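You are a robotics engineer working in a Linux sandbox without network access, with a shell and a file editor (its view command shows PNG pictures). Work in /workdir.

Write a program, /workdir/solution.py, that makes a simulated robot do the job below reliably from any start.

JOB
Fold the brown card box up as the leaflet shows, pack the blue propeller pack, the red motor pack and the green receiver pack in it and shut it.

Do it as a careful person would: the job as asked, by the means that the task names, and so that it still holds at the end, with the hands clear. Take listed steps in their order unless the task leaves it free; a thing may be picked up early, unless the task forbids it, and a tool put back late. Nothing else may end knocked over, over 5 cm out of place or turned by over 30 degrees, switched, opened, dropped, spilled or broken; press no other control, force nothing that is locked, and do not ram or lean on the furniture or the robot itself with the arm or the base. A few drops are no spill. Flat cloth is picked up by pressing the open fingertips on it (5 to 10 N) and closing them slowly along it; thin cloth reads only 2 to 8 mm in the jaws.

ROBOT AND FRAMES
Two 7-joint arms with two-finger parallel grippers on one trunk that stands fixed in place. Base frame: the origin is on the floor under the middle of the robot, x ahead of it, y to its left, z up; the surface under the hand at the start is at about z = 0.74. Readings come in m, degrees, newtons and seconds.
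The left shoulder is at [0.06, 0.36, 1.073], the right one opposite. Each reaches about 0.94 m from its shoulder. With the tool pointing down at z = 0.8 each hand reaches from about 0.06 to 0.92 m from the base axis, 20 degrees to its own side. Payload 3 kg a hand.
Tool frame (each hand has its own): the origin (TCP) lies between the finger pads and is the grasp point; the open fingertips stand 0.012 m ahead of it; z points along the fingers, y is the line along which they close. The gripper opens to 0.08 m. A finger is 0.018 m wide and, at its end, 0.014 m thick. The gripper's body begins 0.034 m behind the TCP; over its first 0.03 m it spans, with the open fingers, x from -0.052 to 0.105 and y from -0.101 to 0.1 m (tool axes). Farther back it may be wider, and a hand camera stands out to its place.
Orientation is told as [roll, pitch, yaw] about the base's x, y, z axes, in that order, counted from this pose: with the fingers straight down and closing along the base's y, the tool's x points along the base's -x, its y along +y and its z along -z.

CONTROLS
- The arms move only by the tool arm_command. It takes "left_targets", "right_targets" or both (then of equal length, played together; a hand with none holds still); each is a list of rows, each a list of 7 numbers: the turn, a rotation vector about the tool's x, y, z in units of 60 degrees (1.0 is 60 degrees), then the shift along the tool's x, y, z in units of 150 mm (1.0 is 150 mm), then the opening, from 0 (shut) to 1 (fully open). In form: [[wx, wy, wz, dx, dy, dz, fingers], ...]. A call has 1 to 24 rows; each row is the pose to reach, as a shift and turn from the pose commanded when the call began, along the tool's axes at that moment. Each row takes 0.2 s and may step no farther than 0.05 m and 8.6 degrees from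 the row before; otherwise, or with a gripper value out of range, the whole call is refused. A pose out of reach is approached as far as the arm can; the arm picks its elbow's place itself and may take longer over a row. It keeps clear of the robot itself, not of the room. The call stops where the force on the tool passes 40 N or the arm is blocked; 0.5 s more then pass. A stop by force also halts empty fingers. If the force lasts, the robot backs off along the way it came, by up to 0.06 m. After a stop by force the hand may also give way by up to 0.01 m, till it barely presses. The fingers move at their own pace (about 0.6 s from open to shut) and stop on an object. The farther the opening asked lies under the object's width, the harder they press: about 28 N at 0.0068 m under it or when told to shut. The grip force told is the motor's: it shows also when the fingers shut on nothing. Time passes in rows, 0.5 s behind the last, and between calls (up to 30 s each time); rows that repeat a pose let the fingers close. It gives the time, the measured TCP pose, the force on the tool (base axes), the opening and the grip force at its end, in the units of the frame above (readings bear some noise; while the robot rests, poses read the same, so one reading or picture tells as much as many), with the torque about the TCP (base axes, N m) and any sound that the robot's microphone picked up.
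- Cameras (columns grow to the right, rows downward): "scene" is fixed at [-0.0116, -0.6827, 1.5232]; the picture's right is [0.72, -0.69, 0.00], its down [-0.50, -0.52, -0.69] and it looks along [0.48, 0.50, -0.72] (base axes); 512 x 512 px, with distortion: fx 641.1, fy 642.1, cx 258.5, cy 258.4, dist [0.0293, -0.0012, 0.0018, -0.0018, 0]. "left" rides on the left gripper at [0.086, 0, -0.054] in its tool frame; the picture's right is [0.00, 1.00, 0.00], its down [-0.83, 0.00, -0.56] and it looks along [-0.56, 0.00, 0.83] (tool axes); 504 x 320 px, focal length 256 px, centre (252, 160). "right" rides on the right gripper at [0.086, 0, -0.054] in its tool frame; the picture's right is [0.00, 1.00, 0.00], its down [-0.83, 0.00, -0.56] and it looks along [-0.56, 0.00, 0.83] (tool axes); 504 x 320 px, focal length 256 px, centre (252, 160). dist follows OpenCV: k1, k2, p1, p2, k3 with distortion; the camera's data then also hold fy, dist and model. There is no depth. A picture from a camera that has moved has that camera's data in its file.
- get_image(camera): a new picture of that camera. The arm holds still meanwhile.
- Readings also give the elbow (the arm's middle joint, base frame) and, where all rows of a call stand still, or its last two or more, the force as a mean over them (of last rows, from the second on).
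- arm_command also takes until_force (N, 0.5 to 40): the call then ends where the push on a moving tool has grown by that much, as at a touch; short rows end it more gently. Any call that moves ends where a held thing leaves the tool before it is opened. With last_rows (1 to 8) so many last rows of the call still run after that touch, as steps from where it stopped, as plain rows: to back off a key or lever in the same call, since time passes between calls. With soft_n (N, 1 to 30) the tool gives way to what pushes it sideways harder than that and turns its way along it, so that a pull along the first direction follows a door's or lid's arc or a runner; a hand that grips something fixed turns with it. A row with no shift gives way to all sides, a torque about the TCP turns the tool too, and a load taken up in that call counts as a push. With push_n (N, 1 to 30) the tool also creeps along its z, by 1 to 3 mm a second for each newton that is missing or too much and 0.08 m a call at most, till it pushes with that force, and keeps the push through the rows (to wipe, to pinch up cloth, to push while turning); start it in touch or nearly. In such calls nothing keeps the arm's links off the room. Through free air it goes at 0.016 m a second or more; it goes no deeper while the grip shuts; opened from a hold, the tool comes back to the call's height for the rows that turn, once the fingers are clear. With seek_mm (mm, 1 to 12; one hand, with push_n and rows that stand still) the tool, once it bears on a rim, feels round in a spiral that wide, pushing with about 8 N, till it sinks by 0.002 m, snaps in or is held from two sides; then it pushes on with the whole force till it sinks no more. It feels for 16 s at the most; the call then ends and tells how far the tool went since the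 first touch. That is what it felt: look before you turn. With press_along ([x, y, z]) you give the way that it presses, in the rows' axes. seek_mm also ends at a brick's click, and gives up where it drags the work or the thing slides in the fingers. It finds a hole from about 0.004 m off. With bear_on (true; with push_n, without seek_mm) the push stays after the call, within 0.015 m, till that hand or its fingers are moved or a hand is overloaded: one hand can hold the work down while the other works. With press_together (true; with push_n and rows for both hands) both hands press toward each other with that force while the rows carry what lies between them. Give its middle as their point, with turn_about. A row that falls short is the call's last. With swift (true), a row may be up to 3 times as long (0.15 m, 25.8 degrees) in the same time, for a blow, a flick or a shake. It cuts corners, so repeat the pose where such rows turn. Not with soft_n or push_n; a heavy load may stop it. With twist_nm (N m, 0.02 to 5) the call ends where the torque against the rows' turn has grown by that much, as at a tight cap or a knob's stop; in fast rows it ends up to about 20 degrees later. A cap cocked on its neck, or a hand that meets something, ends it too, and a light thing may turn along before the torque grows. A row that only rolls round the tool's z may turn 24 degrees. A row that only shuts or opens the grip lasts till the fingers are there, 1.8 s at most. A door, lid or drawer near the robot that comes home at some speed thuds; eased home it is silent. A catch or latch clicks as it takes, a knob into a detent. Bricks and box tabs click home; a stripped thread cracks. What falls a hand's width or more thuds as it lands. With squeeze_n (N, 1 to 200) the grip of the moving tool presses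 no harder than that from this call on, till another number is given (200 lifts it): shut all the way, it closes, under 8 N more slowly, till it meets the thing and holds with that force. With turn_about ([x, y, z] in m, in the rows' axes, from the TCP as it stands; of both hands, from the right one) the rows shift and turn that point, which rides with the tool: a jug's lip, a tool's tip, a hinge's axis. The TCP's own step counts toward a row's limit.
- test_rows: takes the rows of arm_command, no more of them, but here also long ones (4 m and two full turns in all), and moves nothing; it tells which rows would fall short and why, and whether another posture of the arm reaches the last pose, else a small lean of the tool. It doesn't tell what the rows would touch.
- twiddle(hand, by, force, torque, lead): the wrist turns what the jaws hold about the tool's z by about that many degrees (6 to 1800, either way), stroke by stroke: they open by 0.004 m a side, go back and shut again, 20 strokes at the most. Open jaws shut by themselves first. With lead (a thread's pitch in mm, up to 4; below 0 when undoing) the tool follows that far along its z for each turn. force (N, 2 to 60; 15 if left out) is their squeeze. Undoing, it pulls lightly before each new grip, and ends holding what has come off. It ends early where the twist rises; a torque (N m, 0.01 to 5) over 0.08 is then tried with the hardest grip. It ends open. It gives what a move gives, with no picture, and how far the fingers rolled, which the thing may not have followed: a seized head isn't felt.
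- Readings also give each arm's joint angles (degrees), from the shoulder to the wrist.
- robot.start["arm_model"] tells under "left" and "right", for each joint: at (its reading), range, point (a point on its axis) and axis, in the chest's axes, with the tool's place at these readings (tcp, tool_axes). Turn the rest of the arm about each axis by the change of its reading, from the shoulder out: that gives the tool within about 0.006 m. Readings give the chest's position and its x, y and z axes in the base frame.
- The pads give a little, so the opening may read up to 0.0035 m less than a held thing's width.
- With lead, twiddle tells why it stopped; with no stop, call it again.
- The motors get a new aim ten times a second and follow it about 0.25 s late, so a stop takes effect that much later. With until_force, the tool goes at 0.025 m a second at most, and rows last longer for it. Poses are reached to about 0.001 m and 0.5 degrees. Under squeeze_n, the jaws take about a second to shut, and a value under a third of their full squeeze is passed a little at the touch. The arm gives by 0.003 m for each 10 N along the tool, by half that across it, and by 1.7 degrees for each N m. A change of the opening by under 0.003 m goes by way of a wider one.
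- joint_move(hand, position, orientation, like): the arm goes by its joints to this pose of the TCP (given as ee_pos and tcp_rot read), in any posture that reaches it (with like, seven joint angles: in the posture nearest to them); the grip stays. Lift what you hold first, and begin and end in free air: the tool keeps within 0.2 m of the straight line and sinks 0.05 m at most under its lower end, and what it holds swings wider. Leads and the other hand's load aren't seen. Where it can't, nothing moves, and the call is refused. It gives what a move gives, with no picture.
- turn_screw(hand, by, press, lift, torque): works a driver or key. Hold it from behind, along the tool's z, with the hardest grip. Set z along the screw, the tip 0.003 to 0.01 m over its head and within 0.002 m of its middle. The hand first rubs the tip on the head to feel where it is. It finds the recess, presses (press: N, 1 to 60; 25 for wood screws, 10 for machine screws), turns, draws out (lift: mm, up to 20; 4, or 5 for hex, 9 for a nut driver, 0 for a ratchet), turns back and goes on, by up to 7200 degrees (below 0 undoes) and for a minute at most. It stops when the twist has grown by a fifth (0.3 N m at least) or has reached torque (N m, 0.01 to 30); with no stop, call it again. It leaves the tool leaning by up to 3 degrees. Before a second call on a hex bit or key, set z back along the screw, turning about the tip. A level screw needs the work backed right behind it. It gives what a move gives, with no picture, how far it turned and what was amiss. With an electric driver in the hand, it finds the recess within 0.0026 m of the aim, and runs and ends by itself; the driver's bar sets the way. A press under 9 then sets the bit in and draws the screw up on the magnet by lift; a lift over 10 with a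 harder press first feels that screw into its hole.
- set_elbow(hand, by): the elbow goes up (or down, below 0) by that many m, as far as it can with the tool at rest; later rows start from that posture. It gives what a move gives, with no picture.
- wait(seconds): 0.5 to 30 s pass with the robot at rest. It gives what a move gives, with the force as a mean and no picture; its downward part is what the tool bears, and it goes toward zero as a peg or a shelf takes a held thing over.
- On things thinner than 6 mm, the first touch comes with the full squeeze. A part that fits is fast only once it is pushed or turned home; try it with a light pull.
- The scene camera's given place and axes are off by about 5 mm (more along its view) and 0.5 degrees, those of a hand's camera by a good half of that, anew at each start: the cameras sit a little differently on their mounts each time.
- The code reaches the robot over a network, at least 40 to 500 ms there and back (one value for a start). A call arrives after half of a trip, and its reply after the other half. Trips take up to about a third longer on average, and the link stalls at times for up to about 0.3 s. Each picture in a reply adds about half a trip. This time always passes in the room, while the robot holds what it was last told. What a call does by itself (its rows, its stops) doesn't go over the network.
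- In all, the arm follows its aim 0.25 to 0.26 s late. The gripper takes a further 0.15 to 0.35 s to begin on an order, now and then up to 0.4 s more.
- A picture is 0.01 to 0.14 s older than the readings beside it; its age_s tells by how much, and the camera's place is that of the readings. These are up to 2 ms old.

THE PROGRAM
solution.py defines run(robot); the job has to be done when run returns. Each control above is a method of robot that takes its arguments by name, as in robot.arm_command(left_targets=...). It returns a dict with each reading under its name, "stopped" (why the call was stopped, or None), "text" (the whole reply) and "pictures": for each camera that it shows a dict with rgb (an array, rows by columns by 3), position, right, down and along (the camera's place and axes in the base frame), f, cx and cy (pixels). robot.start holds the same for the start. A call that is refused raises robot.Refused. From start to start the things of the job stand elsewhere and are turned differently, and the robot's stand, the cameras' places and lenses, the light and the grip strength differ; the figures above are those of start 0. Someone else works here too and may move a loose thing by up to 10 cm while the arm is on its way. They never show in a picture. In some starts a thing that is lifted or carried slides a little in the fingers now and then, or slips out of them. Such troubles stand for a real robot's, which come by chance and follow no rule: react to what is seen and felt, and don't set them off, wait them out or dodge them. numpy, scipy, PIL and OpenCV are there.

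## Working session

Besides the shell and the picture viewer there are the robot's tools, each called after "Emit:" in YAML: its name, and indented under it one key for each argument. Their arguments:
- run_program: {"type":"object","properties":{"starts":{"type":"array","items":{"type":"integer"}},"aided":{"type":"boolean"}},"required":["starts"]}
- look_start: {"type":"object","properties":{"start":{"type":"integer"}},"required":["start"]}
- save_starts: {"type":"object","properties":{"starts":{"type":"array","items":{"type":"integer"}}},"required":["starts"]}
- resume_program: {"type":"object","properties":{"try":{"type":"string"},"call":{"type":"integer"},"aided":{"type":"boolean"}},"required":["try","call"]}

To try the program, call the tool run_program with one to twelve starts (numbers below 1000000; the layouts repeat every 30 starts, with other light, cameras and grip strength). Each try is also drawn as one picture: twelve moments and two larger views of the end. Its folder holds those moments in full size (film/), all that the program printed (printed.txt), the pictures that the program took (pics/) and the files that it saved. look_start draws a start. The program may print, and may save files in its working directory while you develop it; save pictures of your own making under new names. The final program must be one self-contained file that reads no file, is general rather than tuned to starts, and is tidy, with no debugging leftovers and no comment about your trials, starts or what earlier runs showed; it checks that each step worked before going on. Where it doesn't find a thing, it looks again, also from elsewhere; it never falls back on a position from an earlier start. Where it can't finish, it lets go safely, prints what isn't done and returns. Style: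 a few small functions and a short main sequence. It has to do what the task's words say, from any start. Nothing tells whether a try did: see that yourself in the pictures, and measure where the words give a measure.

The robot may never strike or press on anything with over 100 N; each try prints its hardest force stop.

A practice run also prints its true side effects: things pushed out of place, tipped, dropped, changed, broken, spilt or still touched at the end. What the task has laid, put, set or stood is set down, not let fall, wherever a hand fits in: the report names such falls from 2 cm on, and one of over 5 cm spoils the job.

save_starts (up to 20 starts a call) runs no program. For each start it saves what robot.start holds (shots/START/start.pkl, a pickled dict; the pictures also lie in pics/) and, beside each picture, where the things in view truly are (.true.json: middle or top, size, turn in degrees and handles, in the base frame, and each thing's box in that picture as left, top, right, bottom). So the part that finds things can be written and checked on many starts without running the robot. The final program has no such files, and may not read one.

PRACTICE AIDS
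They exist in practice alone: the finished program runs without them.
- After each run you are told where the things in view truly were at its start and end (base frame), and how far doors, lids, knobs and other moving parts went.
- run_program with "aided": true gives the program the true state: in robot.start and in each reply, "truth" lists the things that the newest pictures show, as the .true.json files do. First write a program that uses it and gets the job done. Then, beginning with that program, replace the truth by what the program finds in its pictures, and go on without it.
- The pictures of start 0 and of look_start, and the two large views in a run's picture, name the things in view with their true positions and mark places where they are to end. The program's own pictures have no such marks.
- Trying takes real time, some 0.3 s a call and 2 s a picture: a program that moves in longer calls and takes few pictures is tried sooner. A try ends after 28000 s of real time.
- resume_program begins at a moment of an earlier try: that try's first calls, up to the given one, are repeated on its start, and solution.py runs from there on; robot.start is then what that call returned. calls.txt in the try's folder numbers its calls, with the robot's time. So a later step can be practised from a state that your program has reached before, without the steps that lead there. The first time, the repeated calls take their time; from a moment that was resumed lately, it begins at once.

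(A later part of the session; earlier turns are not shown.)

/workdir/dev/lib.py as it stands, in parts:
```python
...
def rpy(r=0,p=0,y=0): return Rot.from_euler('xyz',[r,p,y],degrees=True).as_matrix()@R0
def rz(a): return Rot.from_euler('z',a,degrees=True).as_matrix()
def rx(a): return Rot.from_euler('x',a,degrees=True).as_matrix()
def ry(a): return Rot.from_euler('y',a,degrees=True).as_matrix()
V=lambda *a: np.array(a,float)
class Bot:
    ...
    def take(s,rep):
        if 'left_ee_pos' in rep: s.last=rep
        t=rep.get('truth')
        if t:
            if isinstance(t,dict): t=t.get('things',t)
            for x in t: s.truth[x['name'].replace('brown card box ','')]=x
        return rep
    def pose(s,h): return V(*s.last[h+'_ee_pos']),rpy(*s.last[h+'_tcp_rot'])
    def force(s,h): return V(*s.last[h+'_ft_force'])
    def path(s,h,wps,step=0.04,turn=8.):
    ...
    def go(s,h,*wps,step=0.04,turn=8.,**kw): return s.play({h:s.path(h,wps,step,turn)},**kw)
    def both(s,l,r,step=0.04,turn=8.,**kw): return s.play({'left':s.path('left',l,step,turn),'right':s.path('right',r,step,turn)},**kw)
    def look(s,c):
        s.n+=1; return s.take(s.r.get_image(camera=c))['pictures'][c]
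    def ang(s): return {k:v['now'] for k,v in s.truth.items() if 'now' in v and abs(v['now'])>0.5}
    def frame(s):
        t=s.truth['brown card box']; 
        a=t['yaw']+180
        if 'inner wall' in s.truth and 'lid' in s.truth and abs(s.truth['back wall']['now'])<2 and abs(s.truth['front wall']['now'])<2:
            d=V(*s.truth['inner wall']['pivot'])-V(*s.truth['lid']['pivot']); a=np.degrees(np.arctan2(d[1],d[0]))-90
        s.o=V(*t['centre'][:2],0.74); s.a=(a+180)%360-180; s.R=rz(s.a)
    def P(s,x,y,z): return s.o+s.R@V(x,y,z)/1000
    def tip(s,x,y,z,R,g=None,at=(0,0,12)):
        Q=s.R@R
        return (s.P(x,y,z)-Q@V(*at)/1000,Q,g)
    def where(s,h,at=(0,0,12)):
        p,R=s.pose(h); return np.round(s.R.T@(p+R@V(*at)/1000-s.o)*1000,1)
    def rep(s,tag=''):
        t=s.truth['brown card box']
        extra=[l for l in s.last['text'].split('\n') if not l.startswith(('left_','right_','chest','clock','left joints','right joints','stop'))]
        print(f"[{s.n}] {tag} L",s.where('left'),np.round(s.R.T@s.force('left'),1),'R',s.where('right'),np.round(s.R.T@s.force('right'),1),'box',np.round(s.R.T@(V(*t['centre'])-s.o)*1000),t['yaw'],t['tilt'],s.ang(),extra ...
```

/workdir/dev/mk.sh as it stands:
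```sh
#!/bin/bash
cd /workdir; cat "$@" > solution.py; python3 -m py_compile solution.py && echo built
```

Emit:
resume_program:
  try: "runs/004_start0"
  call: 12
  aided: true

```text
start 0: the program ran to its end; ended at 44 s after 18 calls; force stops 0; side effects: spares box is still touched; picture: runs/005_start0/film.png
truly, at the start (base frame, m): brown card box middle [0.48, -0.162, 0.741], turned -178.0 degrees; blue propeller pack middle [0.34, 0.184, 0.749], turned -122.0 degrees; brown card box inside top [0.48, -0.164, 0.743], turned -178.0 degrees; red motor pack middle [0.422, 0.145, 0.75], turned 77.0 degrees; green receiver pack middle [0.606, 0.153, 0.748], turned 20.0 degrees; box leaflet middle [0.699, -0.17, 0.873], turned -90.0 degrees; brown card box left side middle [0.577, -0.159, 0.741], turned to -0.0 degrees (shut 90.0, open 0.0); brown card box left back ear middle [0.581, -0.27, 0.741], turned to 0.0 degrees (shut 90.0, open 0.0); brown card box back wall middle [0.484, -0.274, 0.741], turned to -0.0 degrees (shut 90.0, open 0.0); brown card box left front ear middle [0.573, -0.046, 0.741], turned to -0.0 degrees (shut 90.0, open 0.0); brown card box inner wall middle [0.473, 0.007, 0.741], turned to 0.0 degrees (shut 90.0, open 0.0); brown card box front wall middle [0.476, -0.05, 0.741], turned to -0.0 degrees (shut 90.0, open 0.0); brown card box right side middle [0.383, -0.166, 0.741], turned to -0.0 degrees (shut 90.0, open 0.0); brown card box wall top middle [0.475, -0.021, 0.741], turned to -0.0 degrees (shut 90.0, open 0.0); brown card box right back ear middle [0.387, -0.277, 0.741], turned to 0.0 degrees (shut 90.0, open 0.0); brown card box left lid wing middle [0.575, -0.382, 0.741], turned to 0.0 degrees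 (shut 90.0, open 0.0)
truly, at the end (base frame, m): brown card box middle [0.483, -0.165, 0.742], turned -177.0 degrees; red motor pack middle [0.422, 0.145, 0.75], turned 77.0 degrees; green receiver pack middle [0.606, 0.153, 0.748], turned 20.0 degrees; brown card box front wall middle [0.477, -0.053, 0.742], turned to 0.1 degrees (shut 90.0, open 0.0); brown card box right back ear middle [0.391, -0.281, 0.742], turned to 0.0 degrees (shut 90.0, open 0.0); brown card box right side middle [0.386, -0.17, 0.742], turned to 0.3 degrees (shut 90.0, open 0.0); brown card box wall top middle [0.476, -0.024, 0.742], turned to -0.0 degrees (shut 90.0, open 0.0); brown card box left front ear middle [0.574, -0.048, 0.742], turned to 0.1 degrees (shut 90.0, open 0.0); brown card box left side middle [0.58, -0.16, 0.742], turned to 0.2 degrees (shut 90.0, open 0.0); brown card box inner wall middle [0.475, 0.005, 0.742], turned to -0.0 degrees (shut 90.0, open 0.0); brown card box back wall middle [0.488, -0.277, 0.742], turned to -0.1 degrees (shut 90.0, open 0.0); brown card box right lid wing middle [0.407, -0.391, 0.742], turned to 0.0 degrees (shut 90.0, open 0.0); brown card box left back ear middle [0.585, -0.272, 0.742], turned to -0.0 degrees (shut 90.0, open 0.0); brown card box lid middle [0.493, -0.384, 0.742], turned to 0.1 degrees (shut 90.0, open 0.0); box leaflet middle [0.702, -0.169, 0.873], turned -90.0 degrees; brown card box left lid wing middle [0.58, -0.383, 0.741], turned to 0.0 degrees (shut 90.0, open 0.0)
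truly, parts that move: brown card box left side turns from 90 (shut) to 0 (open) degrees: -0 at the start, -0 to 0.2 on the way, 0.2 at the end; brown card box left back ear turns from 90 (shut) to 0 (open) degrees: 0 at the start, 0 to 0 on the way, -0 at the end; brown card box back wall turns from 90 (shut) to 0 (open) degrees: -0 at the start, -0.1 to -0 on the way, -0.1 at the end; brown card box left front ear turns from 90 (shut) to 0 (open) degrees: -0 at the start, -0 to 0.1 on the way, 0.1 at the end; brown card box inner wall turns from 90 (shut) to 0 (open) degrees: 0 at the start, 0 to 0 on the way, -0 at the end; brown card box front wall turns from 90 (shut) to 0 (open) degrees: -0 at the start, -0 to 0.1 on the way, 0.1 at the end; brown card box right side turns from 90 (shut) to 0 (open) degrees: -0 at the start, -0 to 4 on the way, 0.3 at the end; brown card box wall top turns from 90 (shut) to 0 (open) degrees: -0 at the start, -0 to -0 on the way, -0 at the end
[ 0.48  -0.163  0.74 ] 2.23
[1] x -134.0 L [32.8 68.4  5.3] [-3.6  3.8 13.5] R [-133.6  -60.2    1.2] [ 0.1  0.1 -0.1] box [0. 0. 1.] -178.0 0 {} 
[2] x -133.3 L [32.9 68.4  5.3] [-3.2  4.4 15. ] R [-133.6  -60.2    1.2] [ 0.1 -0.1  0.1] box [0. 0. 1.] -178.0 0 {} 
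[3] x -132.6 L [32.9 68.4  5.3] [-2.9  3.3 14.6] R [-132.6  -59.9    1.3] [-0.3  0.8  0.4] box [0. 0. 1.] -178.0 0 {} 
[4] x -131.9 L [32.9 68.3  5.3] [-2.8  3.7 12.9] R [-132.2  -59.6    1.5] [ 0.6  0.4 -0.5] box [-0. -1.  1.] -178.0 0 {} 
[5] x -131.2 L [32.9 68.3  5.3] [-3.3  3.5 13.2] R [-131.6  -60.     1.7] [0.2 1.2 0.3] box [-0. -1.  1.] -178.0 0 {} 
[6] x -130.5 L [33.  68.3  5.3] [-2.7  3.4 12.6] R [-131.7  -60.     1.7] [-0.5 -0.2 -0.1] box [-0. -1.  1.] -178.0 0 {} 
[7] x -129.8 L [33.1 68.1  5.3] [-2.1  2.9 13.4] R [-131.1  -59.8    1.6] [-2.8 -0.8  0.4] box [ 1. -1.  1.] -178.0 0 {} 
[8] x -129.1 L [33.1 68.1  5.3] [-2.   3.7 14. ] R [-130.8  -59.8    1.4] [-2.9 -0.5  0.9] box [ 1. -1.  1.] -178.0 0 {} 
[9] x -128.4 L [33.3 68.1  5.3] [-1.5  2.7 13.9] R [-130.6  -59.5    1.2] [-4.1 -1.1  0.5] box [ 1. -1.  1.] -178.0 0 {} 
[10] x -127.7 L [33.3 67.8  5.1] [-1.9  3.8 13.5] R [-129.6  -60.     1.1] [-4.1  0.3  0.6] box [ 2. -1.  1.] -178.0 0 {} 
[11] x -127.0 L [33.7 67.6  5.1] [-0.5  2.2 14.9] R [-128.3  -60.3    1.7] [-3.7 -0.9 -0.3] box [ 3. -2.  1.] -177.0 0 {} 
[12] x -126.3 L [33.6 67.5  5.1] [-0.8  1.1 14.1] R [-128.2  -60.2    1.4] [-5.2 -1.3  0.4] box [ 3. -2.  1.] -177.0 0 {} 
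[13] lift 3 L [33.7 67.5  5.1] [-0.1  1.7 14.1] R [-128.   -60.1    3.9] [-5.1 -1.4 -0.9] box [ 3. -2.  1.] -177.0 0 {'right side': 2.5} 
[14] lift 6 L [33.7 67.5  5.1] [-0.6  1.1 14.2] R [-127.7  -59.8    6. ] [-4.  -1.1 -0.1] box [ 3. -2.  2.] -177.0 0 {'right side': 4.0} 
[15] lift 10 L [33.7 67.4  5.1] [-0.3  1.1 14.5] R [-125.7  -60.3    9.9] [0.  0.5 0.5] box [ 3. -2.  2.] -177.0 0 {} 
[16] lift 20 L [33.7 67.4  5.1] [-1.3  1.9 15.7] R [-122.6  -59.    18.5] [-0.5  0.4  0.1] box [ 3. -2.  2.] -177.0 0 {} 
[17] lift 30 L [33.7 67.4  5.1] [ 0.3  1.4 13.2] R [-119.7  -59.9   27.2] [0.4 0.1 0.3] box [ 3. -2.  2.] -177.0 0 {}
```

```bash
cd /workdir; python3 - <<'E'
from PIL import Image
import numpy as np
def g(f,box):
    im=Image.open(f).convert('RGB').rotate(180).crop(box).resize((800,800),Image.BICUBIC)
    return (255*(np.array(im)/255)**0.5).astype('u1')
a=g('runs/003_start0/pics/015_left.png',(70,0,170,100)); b=g('runs/004_start0/pics/022_right.png',(200,10,300,110))
Image.fromarray(np.hstack([a,b])).save('pics/m.png')
E
```

```text
(no output)
```

View /workdir/pics/m.png

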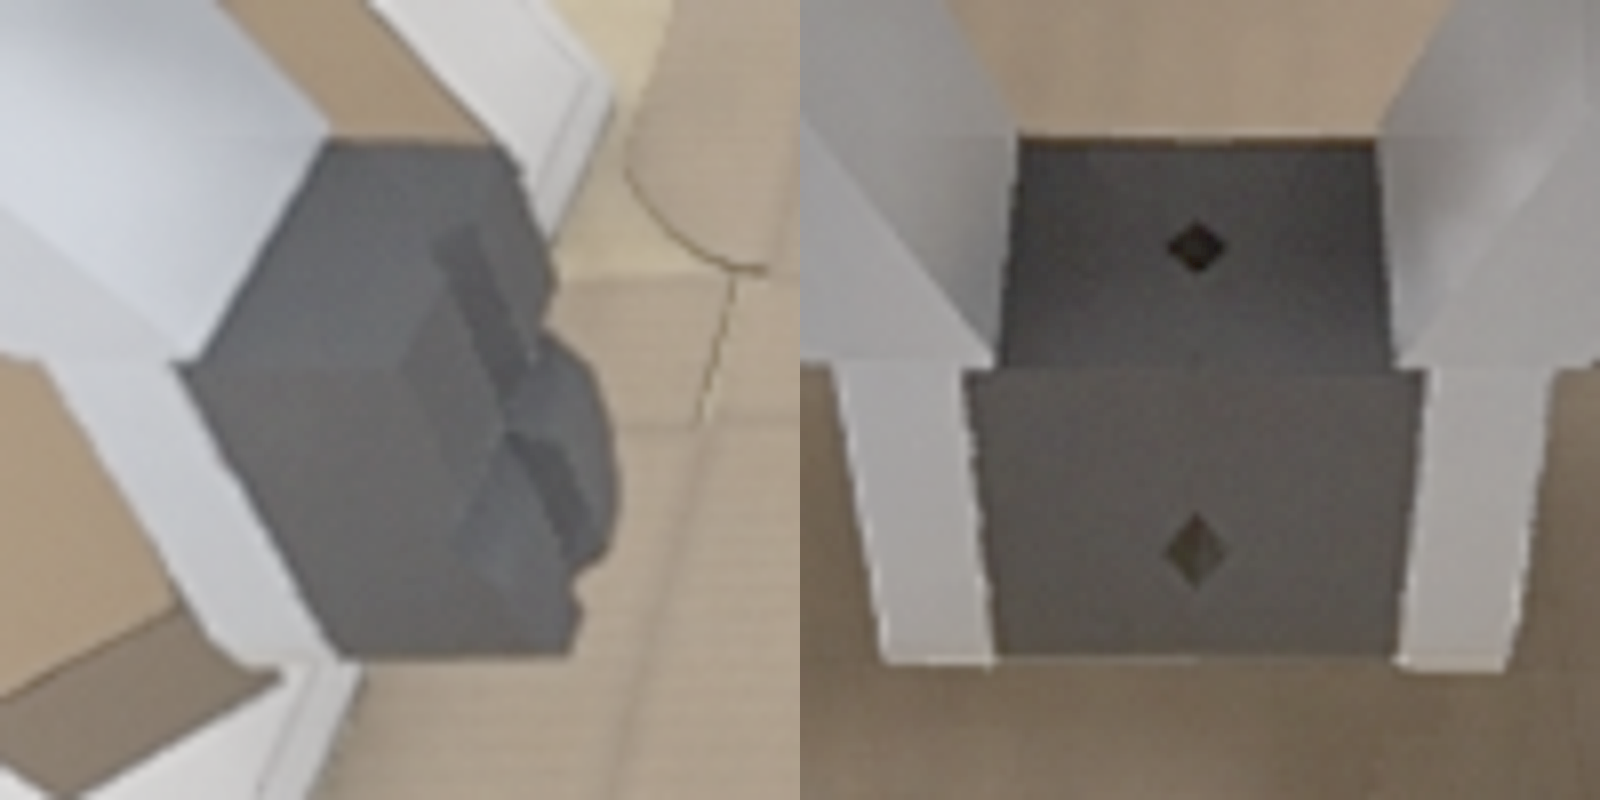

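```bash
cd /workdir; python3 - <<'E'
s=open('dev/lib.py').read()
s=s.replace('''        if 'inner wall' in s.truth and 'lid' in s.truth and abs(s.truth['back wall']['now'])<2 and abs(s.truth['front wall']['now'])<2:
            d=V(*s.truth['inner wall']['pivot'])-V(*s.truth['lid']['pivot']); a=np.degrees(np.arctan2(d[1],d[0]))-90
        s.o=V(*t['centre'][:2],0.74)''','''        M={'brown card box':(0,0),'left side':(71.5,0),'right side':(-71.5,0),'front wall':(0,86.6),'back wall':(0,-86.6)}
        if abs(s.truth.get('back wall',{'now':9})['now'])<3: M['lid']=(0,-137.5)
        if abs(s.truth.get('front wall',{'now':9})['now'])<3: M['wall top']=(0,137.5)
        k=[n for n in M if n in s.fresh]
        A=np.array([complex(*M[n]) for n in k])/1000; B=np.array([complex(*s.truth[n].get('pivot',s.truth[n]['centre'])[:2]) for n in k])
        if len(k)>=4: a=np.degrees(np.angle(np.sum((B-B.mean())*np.conj(A-A.mean()))))
        c=B.mean()-A.mean()*np.exp(1j*np.radians(a))
        s.o=V(c.real,c.imag,0.74)''')
s=s.replace("            for x in t: s.truth","            s.fresh={x['name'].replace('brown card box ','') for x in t}\n            for x in t: s.truth")
s+='''    def fix(s,h,w,tol=0.0004,n=3):
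        # go to a pose and take out what is left of the error
        s.go(h,w); 
        for i in range(n):
            e=w[0]-s.pose(h)[0]
            if np.linalg.norm(e)<tol: break
            s.go(h,(s.cmd[h][0]+e,None))
        return np.round((s.cmd[h][0]-s.pose(h)[0])*1000,1)
    def press(s,h,x,y,R,n=12,g=None,z=3):
        s.go(h,s.tip(x,y,z+6,R,g)); s.go(h,s.tip(x,y,z-3,R),step=0.0008,until_force=2)
        s.go(h,*[(None,)]*3,push_n=n,bear_on=True)
'''
open('dev/lib.py','w').write(s)
E
cat > dev/e4.py <<'E'
def run(robot):
    b=Bot(robot)
    b.both([(V(0.45,0.2,0.95),rpy(0,0,0),0)],[(V(0.45,-0.25,1.0),rpy(0,10,0),0)])
    b.look('scene'); b.frame(); print(b.o,b.a)
    RL=rpy(0,0,0)
    b.go('right',b.tip(0,-50,60,RL,1))
    b.press('right',0,-50,RL,6); b.rep('pressed')
    p,R=b.cmd['right']
    b.go('right',(p+V(-0.03,0,0),rz(-b.a)@R),step=0.005,push_n=6); b.rep('dragged')
    b.go('right',(b.cmd['right'][0]+V(0,0,0.08),None)); b.rep('up'); b.frame(); print(b.o,b.a)
    RR=rpy(0,0,0)
    b.both([b.tip(55,40,80,RL,1)],[b.tip(-140,-30,80,RR,0)]); b.rep()
    RL=rpy(0,0,-90)
    b.go('left',b.tip(10,70,80,RL,1)); b.rep()
    b.press('left',10,70,RL,20); b.rep('hold')
    print(b.fix('right',b.tip(-136,-30,5,RR))); b.rep()
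E
dev/mk.sh dev/lib.py dev/e4.py
```

```text
built
```

Emit:
run_program:
  starts: [0]
  aided: true

```text
start 0: the program ran to its end; ended at 27 s after 15 calls; force stops 0; side effects: spares box is still touched; picture: runs/006_start0/film.png
truly, at the start (base frame, m): brown card box middle [0.48, -0.162, 0.741], turned -178.0 degrees; blue propeller pack middle [0.34, 0.184, 0.749], turned -122.0 degrees; brown card box inside top [0.48, -0.164, 0.743], turned -178.0 degrees; red motor pack middle [0.422, 0.145, 0.75], turned 77.0 degrees; green receiver pack middle [0.606, 0.153, 0.748], turned 20.0 degrees; box leaflet middle [0.699, -0.17, 0.873], turned -90.0 degrees; brown card box left side middle [0.577, -0.159, 0.741], turned to -0.0 degrees (shut 90.0, open 0.0); brown card box left back ear middle [0.581, -0.27, 0.741], turned to 0.0 degrees (shut 90.0, open 0.0); brown card box back wall middle [0.484, -0.274, 0.741], turned to -0.0 degrees (shut 90.0, open 0.0); brown card box left front ear middle [0.573, -0.046, 0.741], turned to -0.0 degrees (shut 90.0, open 0.0); brown card box inner wall middle [0.473, 0.007, 0.741], turned to 0.0 degrees (shut 90.0, open 0.0); brown card box front wall middle [0.476, -0.05, 0.741], turned to -0.0 degrees (shut 90.0, open 0.0); brown card box right side middle [0.383, -0.166, 0.741], turned to -0.0 degrees (shut 90.0, open 0.0); brown card box wall top middle [0.475, -0.021, 0.741], turned to -0.0 degrees (shut 90.0, open 0.0); brown card box right back ear middle [0.387, -0.277, 0.741], turned to 0.0 degrees (shut 90.0, open 0.0); brown card box left lid wing middle [0.575, -0.382, 0.741], turned to 0.0 degrees (shut 90.0, open 0.0)
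truly, at the end (base frame, m): brown card box middle [0.466, -0.162, 0.741], turned -178.0 degrees; brown card box inside top [0.466, -0.164, 0.743], turned -178.0 degrees; red motor pack middle [0.422, 0.145, 0.75], turned 77.0 degrees; green receiver pack middle [0.606, 0.153, 0.748], turned 20.0 degrees; brown card box front wall middle [0.462, -0.05, 0.741], turned to 0.0 degrees (shut 90.0, open 0.0); brown card box right side middle [0.369, -0.166, 0.742], turned to 0.1 degrees (shut 90.0, open 0.0); brown card box wall top middle [0.461, -0.021, 0.742], turned to -0.0 degrees (shut 90.0, open 0.0); brown card box right back ear middle [0.373, -0.278, 0.742], turned to 0.1 degrees (shut 90.0, open 0.0); brown card box left front ear middle [0.559, -0.046, 0.742], turned to 0.0 degrees (shut 90.0, open 0.0); brown card box inner wall middle [0.46, 0.007, 0.742], turned to -0.0 degrees (shut 90.0, open 0.0); brown card box left side middle [0.563, -0.159, 0.742], turned to 0.0 degrees (shut 90.0, open 0.0); brown card box right front ear middle [0.365, -0.053, 0.742], turned to 0.0 degrees (shut 90.0, open 0.0); brown card box back wall middle [0.47, -0.275, 0.741], turned to 0.0 degrees (shut 90.0, open 0.0); brown card box right lid wing middle [0.387, -0.388, 0.742], turned to 0.0 degrees (shut 90.0, open 0.0); brown card box left back ear middle [0.567, -0.27, 0.742], turned to 0.1 degrees (shut 90.0, open 0.0); brown card box lid middle [0.474, -0.381, 0.742], turned to -0.0 degrees (shut 90.0, open 0.0)
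truly, parts that move: brown card box left side turns from 90 (shut) to 0 (open) degrees: -0 at the start, -0 to -0 on the way, 0 at the end; brown card box left back ear turns from 90 (shut) to 0 (open) degrees: 0 at the start, 0 to 0.1 on the way, 0.1 at the end; brown card box back wall turns from 90 (shut) to 0 (open) degrees: -0 at the start, -0 to -0 on the way, 0 at the end; brown card box left front ear turns from 90 (shut) to 0 (open) degrees: -0 at the start, -0 to -0 on the way, 0 at the end; brown card box inner wall turns from 90 (shut) to 0 (open) degrees: 0 at the start, 0 to 0 on the way, -0 at the end; brown card box front wall turns from 90 (shut) to 0 (open) degrees: -0 at the start, -0 to -0 on the way, 0 at the end; brown card box right side turns from 90 (shut) to 0 (open) degrees: -0 at the start, -0 to 0.1 on the way, 0.1 at the end; brown card box wall top turns from 90 (shut) to 0 (open) degrees: -0 at the start, -0 to -0 on the way, -0 at the end
[ 0.4798 -0.1624  0.74  ] 2.0713649399165206
  stopped: row 10 (right hand): the force on the tool changed by as much as was asked; the commanded pose now 
[6] pressed L [-16.  364.2 198.7] [ 0.5  0.8 -0.1] R [  0.4 -50.2   3.1] [-0.7 -1.6  4.7] box [0. 0. 1.] -178.0 0 {} 
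[7] dragged L [-16.  364.1 198.7] [-0.  -0.4  0. ] R [-28.3 -49.1   3.1] [3.2 1.  6.7] box [-14.   1.   1.] -178.0 0 {} 
[8] up L [-15.5 364.  198.7] [-0.3 -0.1 -0.8] R [-29.7 -50.7  79.4] [ 0.   0.4 -1. ] box [-14.   1.   1.] -178.0 0 {} 
[ 0.4656 -0.1616  0.74  ] 2.2501675810239874
[9]  L [58.8 42.1 80.7] [0.  1.  0.1] R [-140.1  -28.7   78.6] [-0.7  0.  -0.2] box [ 0. -0.  1.] -178.0 0 {} 
[10]  L [12.6 70.9 79.9] [ 0.7 -0.1 -0.1] R [-140.1  -28.8   78.6] [ 1.1  0.1 -0.4] box [ 0. -0.  1.] -178.0 0 {} 
  stopped: row 9 (left hand): the force on the tool changed by as much as was asked; the commanded pose now li
[13] hold L [12.4 71.1  3.1] [-4.7  7.2 21.8] R [-140.3  -28.7   78.7] [ 0.4 -0.  -0.4] box [ 0. -0.  1.] -178.0 0 {} 
[ 0.7 -1.2  1. ]
[15]  L [12.8 70.4  3. ] [-3.7  5.3 19.9] R [-136.1  -30.     5.1] [-0.1 -0.3 -0.4] box [ 0. -0.  1.] -178.0 0 {}
```

```bash
cd /workdir; cat > dev/e5.py <<'E'
def run(robot):
    b=Bot(robot)
    b.frame(); print(b.o,b.a)
    RR=rpy(0,0,0)
    def attempt(RR,g,at,push,step,z0=0.6):
        b.frame()
        b.go('right',b.tip(-128,-30,25,RR,g,at))
        print(b.fix('right',b.tip(-126,-30,z0,RR,g,at))); b.rep('down')
        e=b.cmd['right'][0]-b.pose('right')[0]
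        pa=list(map(float,b.cmd['right'][1].T@b.R@V(1,0,0)))
        b.go('right',*[(None,)]*8,push_n=push,press_along=pa); b.rep('pushed')
        for k in range(3):
            b.go('right',(b.cmd['right'][0]+V(0,0,0.007),None),step=step,push_n=push,press_along=pa); b.rep('rise')
        return b.ang().get('right side',0)
    if attempt(RR,0,(-9,0,12),7,0.002)<8:
        RR=ry(-2.5)@rpy(0,0,90)
        b.go('right',b.tip(-128,-50,60,rpy(0,0,0),1))
        attempt(RR,1,(0,40,12),7,0.002,1.0)
    b.look('right')
E
dev/mk.sh dev/lib.py dev/e5.py
```

```text
built
```

Emit:
resume_program:
  try: "runs/006_start0"
  call: 15
  aided: true

```text
start 0: the program ran to its end; ended at 51 s after 18 calls; force stops 1, the hardest at 40 N; side effects: spares box is still touched; picture: runs/007_start0/film.png
truly, at the start (base frame, m): brown card box middle [0.48, -0.162, 0.741], turned -178.0 degrees; blue propeller pack middle [0.34, 0.184, 0.749], turned -122.0 degrees; brown card box inside top [0.48, -0.164, 0.743], turned -178.0 degrees; red motor pack middle [0.422, 0.145, 0.75], turned 77.0 degrees; green receiver pack middle [0.606, 0.153, 0.748], turned 20.0 degrees; box leaflet middle [0.699, -0.17, 0.873], turned -90.0 degrees; brown card box left side middle [0.577, -0.159, 0.741], turned to -0.0 degrees (shut 90.0, open 0.0); brown card box left back ear middle [0.581, -0.27, 0.741], turned to 0.0 degrees (shut 90.0, open 0.0); brown card box back wall middle [0.484, -0.274, 0.741], turned to -0.0 degrees (shut 90.0, open 0.0); brown card box left front ear middle [0.573, -0.046, 0.741], turned to -0.0 degrees (shut 90.0, open 0.0); brown card box inner wall middle [0.473, 0.007, 0.741], turned to 0.0 degrees (shut 90.0, open 0.0);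 brown card box front wall middle [0.476, -0.05, 0.741], turned to -0.0 degrees (shut 90.0, open 0.0); brown card box right side middle [0.383, -0.166, 0.741], turned to -0.0 degrees (shut 90.0, open 0.0); brown card box wall top middle [0.475, -0.021, 0.741], turned to -0.0 degrees (shut 90.0, open 0.0); brown card box right back ear middle [0.387, -0.277, 0.741], turned to 0.0 degrees (shut 90.0, open 0.0); brown card box left lid wing middle [0.575, -0.382, 0.741], turned to 0.0 degrees (shut 90.0, open 0.0)
truly, at the end (base frame, m): brown card box middle [0.485, -0.161, 0.742], turned -178.0 degrees; brown card box inside top [0.485, -0.162, 0.743], turned -178.0 degrees; red motor pack middle [0.422, 0.145, 0.75], turned 77.0 degrees; green receiver pack middle [0.606, 0.153, 0.748], turned 20.0 degrees; brown card box front wall middle [0.482, -0.048, 0.742], turned to 0.1 degrees (shut 90.0, open 0.0); brown card box right side middle [0.388, -0.164, 0.742], turned to 1.1 degrees (shut 90.0, open 0.0); brown card box wall top middle [0.481, -0.02, 0.742], turned to -0.0 degrees (shut 90.0, open 0.0); brown card box right back ear middle [0.391, -0.275, 0.742], turned to 0.1 degrees (shut 90.0, open 0.0); brown card box inner wall middle [0.48, 0.009, 0.742], turned to -0.0 degrees (shut 90.0, open 0.0); brown card box back wall middle [0.488, -0.273, 0.742], turned to -0.1 degrees (shut 90.0, open 0.0); brown card box left front ear middle [0.579, -0.046, 0.742], turned to 0.1 degrees (shut 90.0, open 0.0); brown card box left side middle [0.582, -0.158, 0.742], turned to 0.1 degrees (shut 90.0, open 0.0); brown card box left back ear middle [0.585, -0.27, 0.742], turned to 0.0 degrees (shut 90.0, open 0.0); brown card box right lid wing middle [0.404, -0.386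, 0.742], turned to 0.0 degrees (shut 90.0, open 0.0); brown card box lid middle [0.491, -0.38, 0.741], turned to 0.1 degrees (shut 90.0, open 0.0); box leaflet middle [0.703, -0.169, 0.873], turned -90.0 degrees
truly, parts that move: brown card box left side turns from 90 (shut) to 0 (open) degrees: -0 at the start, -0 to 0.1 on the way, 0.1 at the end; brown card box left back ear turns from 90 (shut) to 0 (open) degrees: 0 at the start, 0 to 0.1 on the way, 0 at the end; brown card box back wall turns from 90 (shut) to 0 (open) degrees: -0 at the start, -0.1 to -0 on the way, -0.1 at the end; brown card box left front ear turns from 90 (shut) to 0 (open) degrees: -0 at the start, -0 to 0.1 on the way, 0.1 at the end; brown card box inner wall turns from 90 (shut) to 0 (open) degrees: 0 at the start, 0 to 0 on the way, -0 at the end; brown card box front wall turns from 90 (shut) to 0 (open) degrees: -0 at the start, -0 to 0.1 on the way, 0.1 at the end; brown card box right side turns from 90 (shut) to 0 (open) degrees: -0 at the start, -0 to 1.1 on the way, 1.1 at the end; brown card box wall top turns from 90 (shut) to 0 (open) degrees: -0 at the start, -0 to -0 on the way, -0 at the end
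[ 0.4678 -0.1624  0.74  ] 1.9959372193773675
[ 1.2  0.2 -0.2]
[5] down L [10.6 71.6  3.3] [-4.   4.4 18.7] R [-135.   -29.8    0.5] [ 0.1  0.1 -0.3] box [ 0. -1.  1.] -178.0 0 {} 
  stopped: row 4 (right hand): the force on the tool passed its limit at 40 N (the readings are from after the
[6] pushed L [10.7 71.5  3.5] [-0.7  0.6  0.4] R [-131.1  -30.     0.4] [ 0.4 -0.6 -0.1] box [ 0. -1.  1.] -178.0 0 {} 
[7] rise L [10.6 71.6  3.5] [ 0.6 -0.   1.1] R [-121.8  -30.4    6.7] [-0.3  0.6 -0.4] box [5. 0. 1.] -178.0 0 {} 
[8] rise L [10.7 71.6  3.5] [ 0.6 -0.2 -0.2] R [-113.2  -29.5   14.4] [ 0.6  0.3 -0.5] box [5. 0. 1.] -178.0 0 {} 
[9] rise L [11.5 71.8  4. ] [3.7 1.2 1.2] R [-106.   -30.4   20.1] [-3.3 -1.1 -1.6] box [5. 0. 1.] -178.0 0 {} 
[-1.4  0.1 -0.8]
[13] down L [ 6.  71.4  3.3] [-0.6  0.2  0.6] R [-86.4 -29.7   2.7] [ 0.6 -0.5  0.3] box [0. 0. 1.] -178.0 0 {} 
[14] pushed L [ 6.  71.4  3.3] [-0.1  0.   0.6] R [-72.1 -29.4   2.2] [-1.   0.5  1.4] box [10. -0.  2.] -178.0 0 {} 
[15] rise L [ 6.  71.4  3.3] [ 0.6 -0.1  0.8] R [-67.9 -30.6   9.8] [ 0.2  0.3 -0.1] box [12.  1.  2.] -178.0 0 {'right side': 1.1} 
[16] rise L [ 6.  71.4  3.3] [-0.1 -0.1  0.3] R [-58.1 -30.1  16.4] [-0.4  0.1  0. ] box [12.  1.  2.] -178.0 0 {'right side': 1.1} 
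[17] rise L [ 6.  71.3  3.3] [ 0.2 -0.1  1.4] R [-49.5 -29.6  23.2] [-1.1 -0.4  0.1] box [12.  1.  2.] -178.0 0 {'right side': 1.1}
```

```bash
cd /workdir; cat > dev/e6.py <<'E'
def run(robot):
    b=Bot(robot)
    b.both([(V(0.45,0.2,0.95),rpy(0,0,0),0)],[(V(0.45,-0.25,1.0),rpy(0,10,0),0)])
    b.look('scene'); b.frame(); print(b.o,b.a)
    for R,at,n,d,st in [(rpy(0,0,0),(0,0,12),15,-25,0.0025),(rpy(0,15,0),(-9,0,12),3,25,0.0025),(rpy(0,15,0),(-9,0,12),12,-25,0.0025),(rpy(0,-12,0),(9,0,12),8,-25,0.0025),(rpy(0,-12,0),(9,0,12),8,-25,0.01)]:
        b.frame()
        b.go('right',b.tip(-20,-50,20,R,1,at),b.tip(-20,-50,8,R,1,at))
        b.go('right',b.tip(-20,-50,0,R,1,at),step=0.0008,until_force=2)
        pa=list(map(float,b.cmd['right'][1].T@V(0,0,-1)))
        b.go('right',*[(None,)]*5,push_n=n,press_along=pa); b.rep(f'pressed {n}')
        p,Q=b.cmd['right']
        b.go('right',(p+b.R@V(d/1000,0,0),Q),step=st,push_n=n,press_along=pa); b.rep('dragged'); print(b.where('right',at))
        b.go('right',(b.cmd['right'][0]+V(0,0,0.02),None))
    b.look('scene')
E
dev/mk.sh dev/lib.py dev/e6.py; cat > dev/out.sh <<'E'
d=$(ls -d /workdir/runs/* | tail -1); cat $d/printed.txt
E
chmod +x dev/out.sh
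```

```text
built
```

Emit:
run_program:
  starts: [0]
  aided: true

```text
start 0: the program ran to its end; ended at 48 s after 28 calls; force stops 0; side effects: none; picture: runs/008_start0/film.png
truly, at the start (base frame, m): brown card box middle [0.48, -0.162, 0.741], turned -178.0 degrees; blue propeller pack middle [0.34, 0.184, 0.749], turned -122.0 degrees; brown card box inside top [0.48, -0.164, 0.743], turned -178.0 degrees; red motor pack middle [0.422, 0.145, 0.75], turned 77.0 degrees; green receiver pack middle [0.606, 0.153, 0.748], turned 20.0 degrees; box leaflet middle [0.699, -0.17, 0.873], turned -90.0 degrees; brown card box left side middle [0.577, -0.159, 0.741], turned to -0.0 degrees (shut 90.0, open 0.0); brown card box left back ear middle [0.581, -0.27, 0.741], turned to 0.0 degrees (shut 90.0, open 0.0); brown card box back wall middle [0.484, -0.274, 0.741], turned to -0.0 degrees (shut 90.0, open 0.0); brown card box left front ear middle [0.573, -0.046, 0.741], turned to -0.0 degrees (shut 90.0, open 0.0); brown card box inner wall middle [0.473, 0.007, 0.741], turned to 0.0 degrees (shut 90.0, open 0.0); brown card box front wall middle [0.476, -0.05, 0.741], turned to -0.0 degrees (shut 90.0, open 0.0); brown card box right side middle [0.383, -0.166, 0.741], turned to -0.0 degrees (shut 90.0, open 0.0); brown card box wall top middle [0.475, -0.021, 0.741], turned to -0.0 degrees (shut 90.0, open 0.0); brown card box right back ear middle [0.387, -0.277, 0.741], turned to 0.0 degrees (shut 90.0, open 0.0); brown card box left lid wing middle [0.575, -0.382, 0.741], turned to 0.0 degrees (shut 90.0, open 0.0)
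truly, at the end (base frame, m): brown card box middle [0.417, -0.161, 0.741], turned -177.0 degrees; brown card box inside top [0.417, -0.163, 0.743], turned -177.0 degrees; red motor pack middle [0.422, 0.145, 0.75], turned 77.0 degrees; green receiver pack middle [0.606, 0.153, 0.748], turned 20.0 degrees; brown card box back wall middle [0.423, -0.273, 0.741], turned to 0.0 degrees (shut 90.0, open 0.0); brown card box right side middle [0.32, -0.166, 0.742], turned to 0.1 degrees (shut 90.0, open 0.0); brown card box right back ear middle [0.326, -0.277, 0.742], turned to 0.1 degrees (shut 90.0, open 0.0); brown card box left side middle [0.514, -0.156, 0.742], turned to 0.0 degrees (shut 90.0, open 0.0); brown card box left back ear middle [0.52, -0.268, 0.742], turned to 0.1 degrees (shut 90.0, open 0.0); brown card box front wall middle [0.412, -0.049, 0.742], turned to 0.0 degrees (shut 90.0, open 0.0); brown card box lid middle [0.428, -0.38, 0.741], turned to -0.0 degrees (shut 90.0, open 0.0); brown card box right lid wing middle [0.341, -0.388, 0.742], turned to 0.0 degrees (shut 90.0, open 0.0); brown card box wall top middle [0.411, -0.02, 0.742], turned to -0.0 degrees (shut 90.0, open 0.0); brown card box left lid wing middle [0.515, -0.379, 0.742], turned to 0.1 degrees (shut 90.0, open 0.0); brown card box left front ear middle [0.509, -0.044, 0.742], turned to 0.0 degrees (shut 90.0, open 0.0); brown card box inner wall middle [0.409, 0.008, 0.742], turned to -0.0 degrees (shut 90.0, open 0.0)
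truly, parts that move: brown card box left side turns from 90 (shut) to 0 (open) degrees: -0 at the start, -0 to -0 on the way, 0 at the end; brown card box left back ear turns from 90 (shut) to 0 (open) degrees: 0 at the start, 0 to 0.1 on the way, 0.1 at the end; brown card box back wall turns from 90 (shut) to 0 (open) degrees: -0 at the start, -0 to -0 on the way, 0 at the end; brown card box left front ear turns from 90 (shut) to 0 (open) degrees: -0 at the start, -0 to -0 on the way, 0 at the end; brown card box inner wall turns from 90 (shut) to 0 (open) degrees: 0 at the start, 0 to 0 on the way, -0 at the end; brown card box front wall turns from 90 (shut) to 0 (open) degrees: -0 at the start, -0 to -0 on the way, 0 at the end; brown card box right side turns from 90 (shut) to 0 (open) degrees: -0 at the start, -0 to 0.1 on the way, 0.1 at the end; brown card box wall top turns from 90 (shut) to 0 (open) degrees: -0 at the start, -0 to -0 on the way, -0 at the end
[ 0.4798 -0.1624  0.74  ] 2.0713649399165206
  stopped: row 8 (right hand): the force on the tool changed by as much as was asked; the commanded pose now l
[5] pressed 15 L [-15.8 364.3 199.9] [ 0.1 -0.   0.2] R [-19.5 -50.5   3.2] [-3.2 -2.  13.4] box [0. 0. 1.] -178.0 0 {} 
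[6] dragged L [-15.6 364.2 199.8] [ 0.4 -0.  -0.6] R [-41.2 -49.4   3.2] [ 5.9 -1.7 12.1] box [-19.   1.   1.] -178.0 0 {} 
[-41.2 -49.4   3.2]
  stopped: row 9 (right hand): the force on the tool changed by as much as was asked; the commanded pose now l
[10] pressed 3 L [  6.  363.3 199.9] [0.3 0.3 0.6] R [-29.6 -49.5   5.4] [-0.6 -0.8  2.9] box [0. 0. 1.] -178.0 0 {} 
[11] dragged L [  6.  363.3 199.9] [-0.6 -0.2 -0.2] R [ -4.9 -49.2   5.5] [-2.3 -2.1  4.7] box [10. -0.  1.] -178.0 0 {} 
[  3.8 -49.2   3.2]
  stopped: row 7 (right hand): the force on the tool changed by as much as was asked; the commanded pose now l
[15] pressed 12 L [ -5.4 363.1 199.9] [ 0.9 -0.1 -0.5] R [-28.2 -49.4   5.2] [-3.7 -0.4 11.7] box [ 0. -0.  1.] -178.0 0 {} 
[16] dragged L [ -5.3 363.  199.9] [0.1 0.3 0.3] R [-49.3 -49.3   5.4] [ 4.2 -1.5 11. ] box [-18.   0.   1.] -178.0 0 {} 
[-40.6 -49.2   3.1]
  stopped: row 8 (right hand): the force on the tool changed by as much as was asked; the commanded pose now l
[20] pressed 8 L [ 14.1 362.5 199.9] [ 0.   0.  -1.1] R [-11.9 -49.1   4.9] [-1.8 -1.5  7.9] box [ 0. -0.  1.] -178.0 0 {} 
[21] dragged L [ 14.2 362.4 199.8] [-0.5 -0.3 -0.1] R [-35.4 -48.2   5. ] [3.  0.7 7.1] box [-18.   0.   1.] -178.0 0 {} 
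[-44.2 -48.1   3.1]
  stopped: row 5 (right hand): the force on the tool changed by as much as was asked; the commanded pose now l
[25] pressed 8 L [ 33.1 361.7 199.9] [ 0.8 -0.6  0.4] R [-12.3 -51.2   5. ] [-2.8 -0.5  8.2] box [-0. -0.  1.] -178.0 0 {} 
[26] dragged L [ 33.2 361.7 199.8] [-0.5 -0.5 -0.2] R [-35.8 -50.8   5.1] [ 3.2 -1.   7.1] box [-15.   1.   2.] -177.0 0 {} 
[-44.6 -50.8   3.2]
```

```bash
cd /workdir; python3 - <<'E'
s=open('dev/lib.py').read()
s=s.replace("def force(s,h): return V(*s.last[h+'_ft_force'])","def force(s,h): return V(*s.last.get(h+'_mean force',s.last[h+'_ft_force']))")
s+='''    def drag(s,h,x,y,d,turn=0,R=None,n=14):
        R=rpy(0,0,0) if R is None else R
        s.go(h,s.tip(x,y,20,R,1),s.tip(x,y,7,R,1))
        s.go(h,s.tip(x,y,0,R,1),step=0.0008,until_force=2)
        s.go(h,*[(None,)]*3,push_n=n)
        p,Q=s.cmd[h]
        s.go(h,(p+V(*d,0),rz(turn)@Q),step=0.004,turn=1.5,push_n=n)
        s.go(h,(s.cmd[h][0]+V(0,0,0.03),None)); s.frame(); print('drag ->',s.o,s.a)
'''
open('dev/lib.py','w').write(s)
E
cat > dev/e7.py <<'E'
def run(robot):
    b=Bot(robot)
    b.frame(); print(b.o,b.a)
    b.drag('right',0,-50,(-0.02,0),-b.a)
    RR=rpy(0,0,0);RL=rx(-10)@rpy(0,0,-90)
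    b.go('right',b.tip(-140,-50,60,RR,0))
    b.go('left',b.tip(10,120,100,RL,1),b.tip(10,72,20,RL,1))
    b.press('left',10,72,RL,20,z=4.5); b.rep('hold')
    b.look('right')
    at=(-9,0,12)
    b.fix('right',b.tip(-126,-50,-5,RR,0,at)); b.rep()
    H=[(None,)]*4
    for x in np.arange(-123,-117,0.8):
        b.go('right',b.tip(x,-50,-5,RR,0,at),*H); b.rep(f'x {x:.1f}')
        if (b.R.T@b.force('right'))[0]<-4.5: break
    x0=x
    for a in (5,10,15,20,30,40):
        r=np.radians(a)
        b.go('right',b.tip(x0+51*(1-np.cos(r)),-50,-5+51*np.sin(r),RR,0,at),*H,step=0.003); b.rep(f'lift {a}')
    b.look('right')
E
dev/mk.sh dev/lib.py dev/e7.py
```

```text
built
```

Emit:
resume_program:
  try: "runs/008_start0"
  call: 28
  aided: true

```text
start 0: the program ran to its end; ended at 92 s after 26 calls; force stops 0; side effects: spares box is still touched; picture: runs/009_start0/film.png
truly, at the start (base frame, m): brown card box middle [0.48, -0.162, 0.741], turned -178.0 degrees; blue propeller pack middle [0.34, 0.184, 0.749], turned -122.0 degrees; brown card box inside top [0.48, -0.164, 0.743], turned -178.0 degrees; red motor pack middle [0.422, 0.145, 0.75], turned 77.0 degrees; green receiver pack middle [0.606, 0.153, 0.748], turned 20.0 degrees; box leaflet middle [0.699, -0.17, 0.873], turned -90.0 degrees; brown card box left side middle [0.577, -0.159, 0.741], turned to -0.0 degrees (shut 90.0, open 0.0); brown card box left back ear middle [0.581, -0.27, 0.741], turned to 0.0 degrees (shut 90.0, open 0.0); brown card box back wall middle [0.484, -0.274, 0.741], turned to -0.0 degrees (shut 90.0, open 0.0); brown card box left front ear middle [0.573, -0.046, 0.741], turned to -0.0 degrees (shut 90.0, open 0.0); brown card box inner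 wall middle [0.473, 0.007, 0.741], turned to 0.0 degrees (shut 90.0, open 0.0); brown card box front wall middle [0.476, -0.05, 0.741], turned to -0.0 degrees (shut 90.0, open 0.0); brown card box right side middle [0.383, -0.166, 0.741], turned to -0.0 degrees (shut 90.0, open 0.0); brown card box wall top middle [0.475, -0.021, 0.741], turned to -0.0 degrees (shut 90.0, open 0.0); brown card box right back ear middle [0.387, -0.277, 0.741], turned to 0.0 degrees (shut 90.0, open 0.0); brown card box left lid wing middle [0.575, -0.382, 0.741], turned to 0.0 degrees (shut 90.0, open 0.0)
truly, at the end (base frame, m): brown card box middle [0.408, -0.165, 0.741], turned -176.0 degrees; red motor pack middle [0.422, 0.145, 0.75], turned 77.0 degrees; green receiver pack middle [0.606, 0.153, 0.748], turned 20.0 degrees; brown card box front wall middle [0.399, -0.053, 0.742], turned to 0.8 degrees (shut 90.0, open 0.0); brown card box right side middle [0.311, -0.172, 0.744], turned to 4.5 degrees (shut 90.0, open 0.0); brown card box wall top middle [0.397, -0.024, 0.742], turned to -0.0 degrees (shut 90.0, open 0.0); brown card box right back ear middle [0.319, -0.283, 0.744], turned to 0.1 degrees (shut 90.0, open 0.0); brown card box left front ear middle [0.496, -0.045, 0.742], turned to 1.3 degrees (shut 90.0, open 0.0); brown card box inner wall middle [0.395, 0.005, 0.743], turned to -0.0 degrees (shut 90.0, open 0.0); brown card box left side middle [0.505, -0.157, 0.742], turned to 0.1 degrees (shut 90.0, open 0.0); brown card box right front ear middle [0.303, -0.06, 0.744], turned to 1.2 degrees (shut 90.0, open 0.0); brown card box back wall middle [0.416, -0.277, 0.741], turned to -0.0 degrees (shut 90.0, open 0.0); brown card box right lid wing middle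 [0.338, -0.393, 0.742], turned to 0.1 degrees (shut 90.0, open 0.0); brown card box left back ear middle [0.513, -0.269, 0.742], turned to 0.1 degrees (shut 90.0, open 0.0); brown card box lid middle [0.424, -0.383, 0.742], turned to -0.0 degrees (shut 90.0, open 0.0); brown card box left lid wing middle [0.511, -0.38, 0.742], turned to 0.0 degrees (shut 90.0, open 0.0)
truly, parts that move: brown card box left side turns from 90 (shut) to 0 (open) degrees: -0 at the start, -0 to 0.1 on the way, 0.1 at the end; brown card box left back ear turns from 90 (shut) to 0 (open) degrees: 0 at the start, 0 to 0.1 on the way, 0.1 at the end; brown card box back wall turns from 90 (shut) to 0 (open) degrees: -0 at the start, -1.9 to -0 on the way, -0 at the end; brown card box left front ear turns from 90 (shut) to 0 (open) degrees: -0 at the start, -0 to 3.3 on the way, 1.3 at the end; brown card box inner wall turns from 90 (shut) to 0 (open) degrees: 0 at the start, 0 to 0 on the way, -0 at the end; brown card box front wall turns from 90 (shut) to 0 (open) degrees: -0 at the start, -0 to 3.5 on the way, 0.8 at the end; brown card box right side turns from 90 (shut) to 0 (open) degrees: -0 at the start, -0 to 13.4 on the way, 4.5 at the end; brown card box wall top turns from 90 (shut) to 0 (open) degrees: -0 at the start, -0 to -0 on the way, -0 at the end
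[ 0.4139 -0.1627  0.74  ] 3.3039498597003387
  stopped: row 6 (right hand): the force on the tool changed by as much as was asked; the commanded pose now l
drag -> [ 0.401  -0.1623  0.74  ] 2.1140232206444693
  stopped: row 11 (left hand): the force on the tool changed by as much as was asked; the commanded pose now l
[10] hold L [11.  71.4  3.9] [-2.4  5.8 15.4] R [-138.4  -49.8   58.9] [-0.1 -0.1  0.1] box [0. 0. 1.] -178.0 0 {} 
[15]  L [11.  71.   3.9] [-3.6  6.8 17.8] R [-134.7  -50.1   -4.8] [0.2 0.8 0.7] box [-0. -1.  1.] -178.0 0 {} 
[16] x -123.0 L [11.2 70.6  4. ] [-2.2  5.5 18.1] R [-130.3  -50.4   -6.3] [-2.7 -1.1 -0.1] box [ 1. -1.  1.] -178.0 0 {} 
[17] x -122.2 L [11.3 70.5  4. ] [-2.   5.  17.9] R [-130.1  -50.1   -6.3] [-2.3 -0.7 -0.3] box [ 1. -1.  1.] -178.0 0 {} 
[18] x -121.4 L [11.5 70.3  4. ] [-2.   5.2 19.1] R [-129.6  -50.1   -5.7] [-3.3 -1.3 -0.1] box [ 1. -1.  1.] -177.0 0 {'right side': 0.6} 
[19] x -120.6 L [11.9 70.4  4. ] [-1.2  5.  19.6] R [-128.6  -50.5   -5.8] [-5.8 -3.3 -0.4] box [ 2. -1.  1.] -177.0 0 {'right side': 0.6} 
[20] lift 5 L [12.  70.3  4. ] [-1.1  4.4 19.4] R [-128.5  -49.9   -2.2] [-4.8 -1.1 -0.6] box [ 2. -1.  2.] -177.0 0 {'right side': 3.9} 
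[21] lift 10 L [12.2 70.2  4.1] [-0.3  4.2 19.5] R [-128.2  -50.     2.6] [-4.5 -1.5 -1.2] box [ 2. -1.  3.] -177.0 1 {'back wall': -1.2, 'right side': 7.1, 'front wall': 0.9, 'left front ear': 0.8} 
[22] lift 15 L [12.4 70.1  4.1] [-0.1  3.6 19.1] R [-127.6  -49.7    7.1] [-3.6 -0.7 -2. ] box [ 3. -2.  3.] -177.0 1 {'back wall': -1.4, 'right side': 6.9, 'front wall': 1.6, 'left front ear': 1.4, 'right front ear': 1.1} 
[23] lift 20 L [12.9 70.1  4.2] [ 1.3  4.  18.8] R [-126.2  -50.2   11. ] [-6.4 -2.  -2. ] box [ 4. -2.  4.] -177.0 2 {'back wall': -1.7, 'right side': 9.7, 'front wall': 1.8, 'lid': -0.7, 'left front ear': 1.6, 'right front ear': 1.1} 
[24] lift 30 L [13.9 69.4  4.4] [ 3.2  2.9 18.5] R [-123.2  -50.4   18.7] [-7.9 -1.9 -2.3] box [ 5. -2.  6.] -176.0 3 {'back wall': -1.9, 'right side': 13.4, 'front wall': 3.5, 'lid': -0.8, 'left front ear': 3.3, 'right front ear': 2.5} 
[25] lift 40 L [14.7 69.2  4. ] [ 4.3  2.1 18.3] R [-116.2  -50.    26.6] [-6.3 -2.2 -1. ] box [ 7. -3.  1.] -176.0 0 {'right side': 4.5, 'front wall': 0.8, 'left front ear': 1.3, 'right front ear': 1.2}
```

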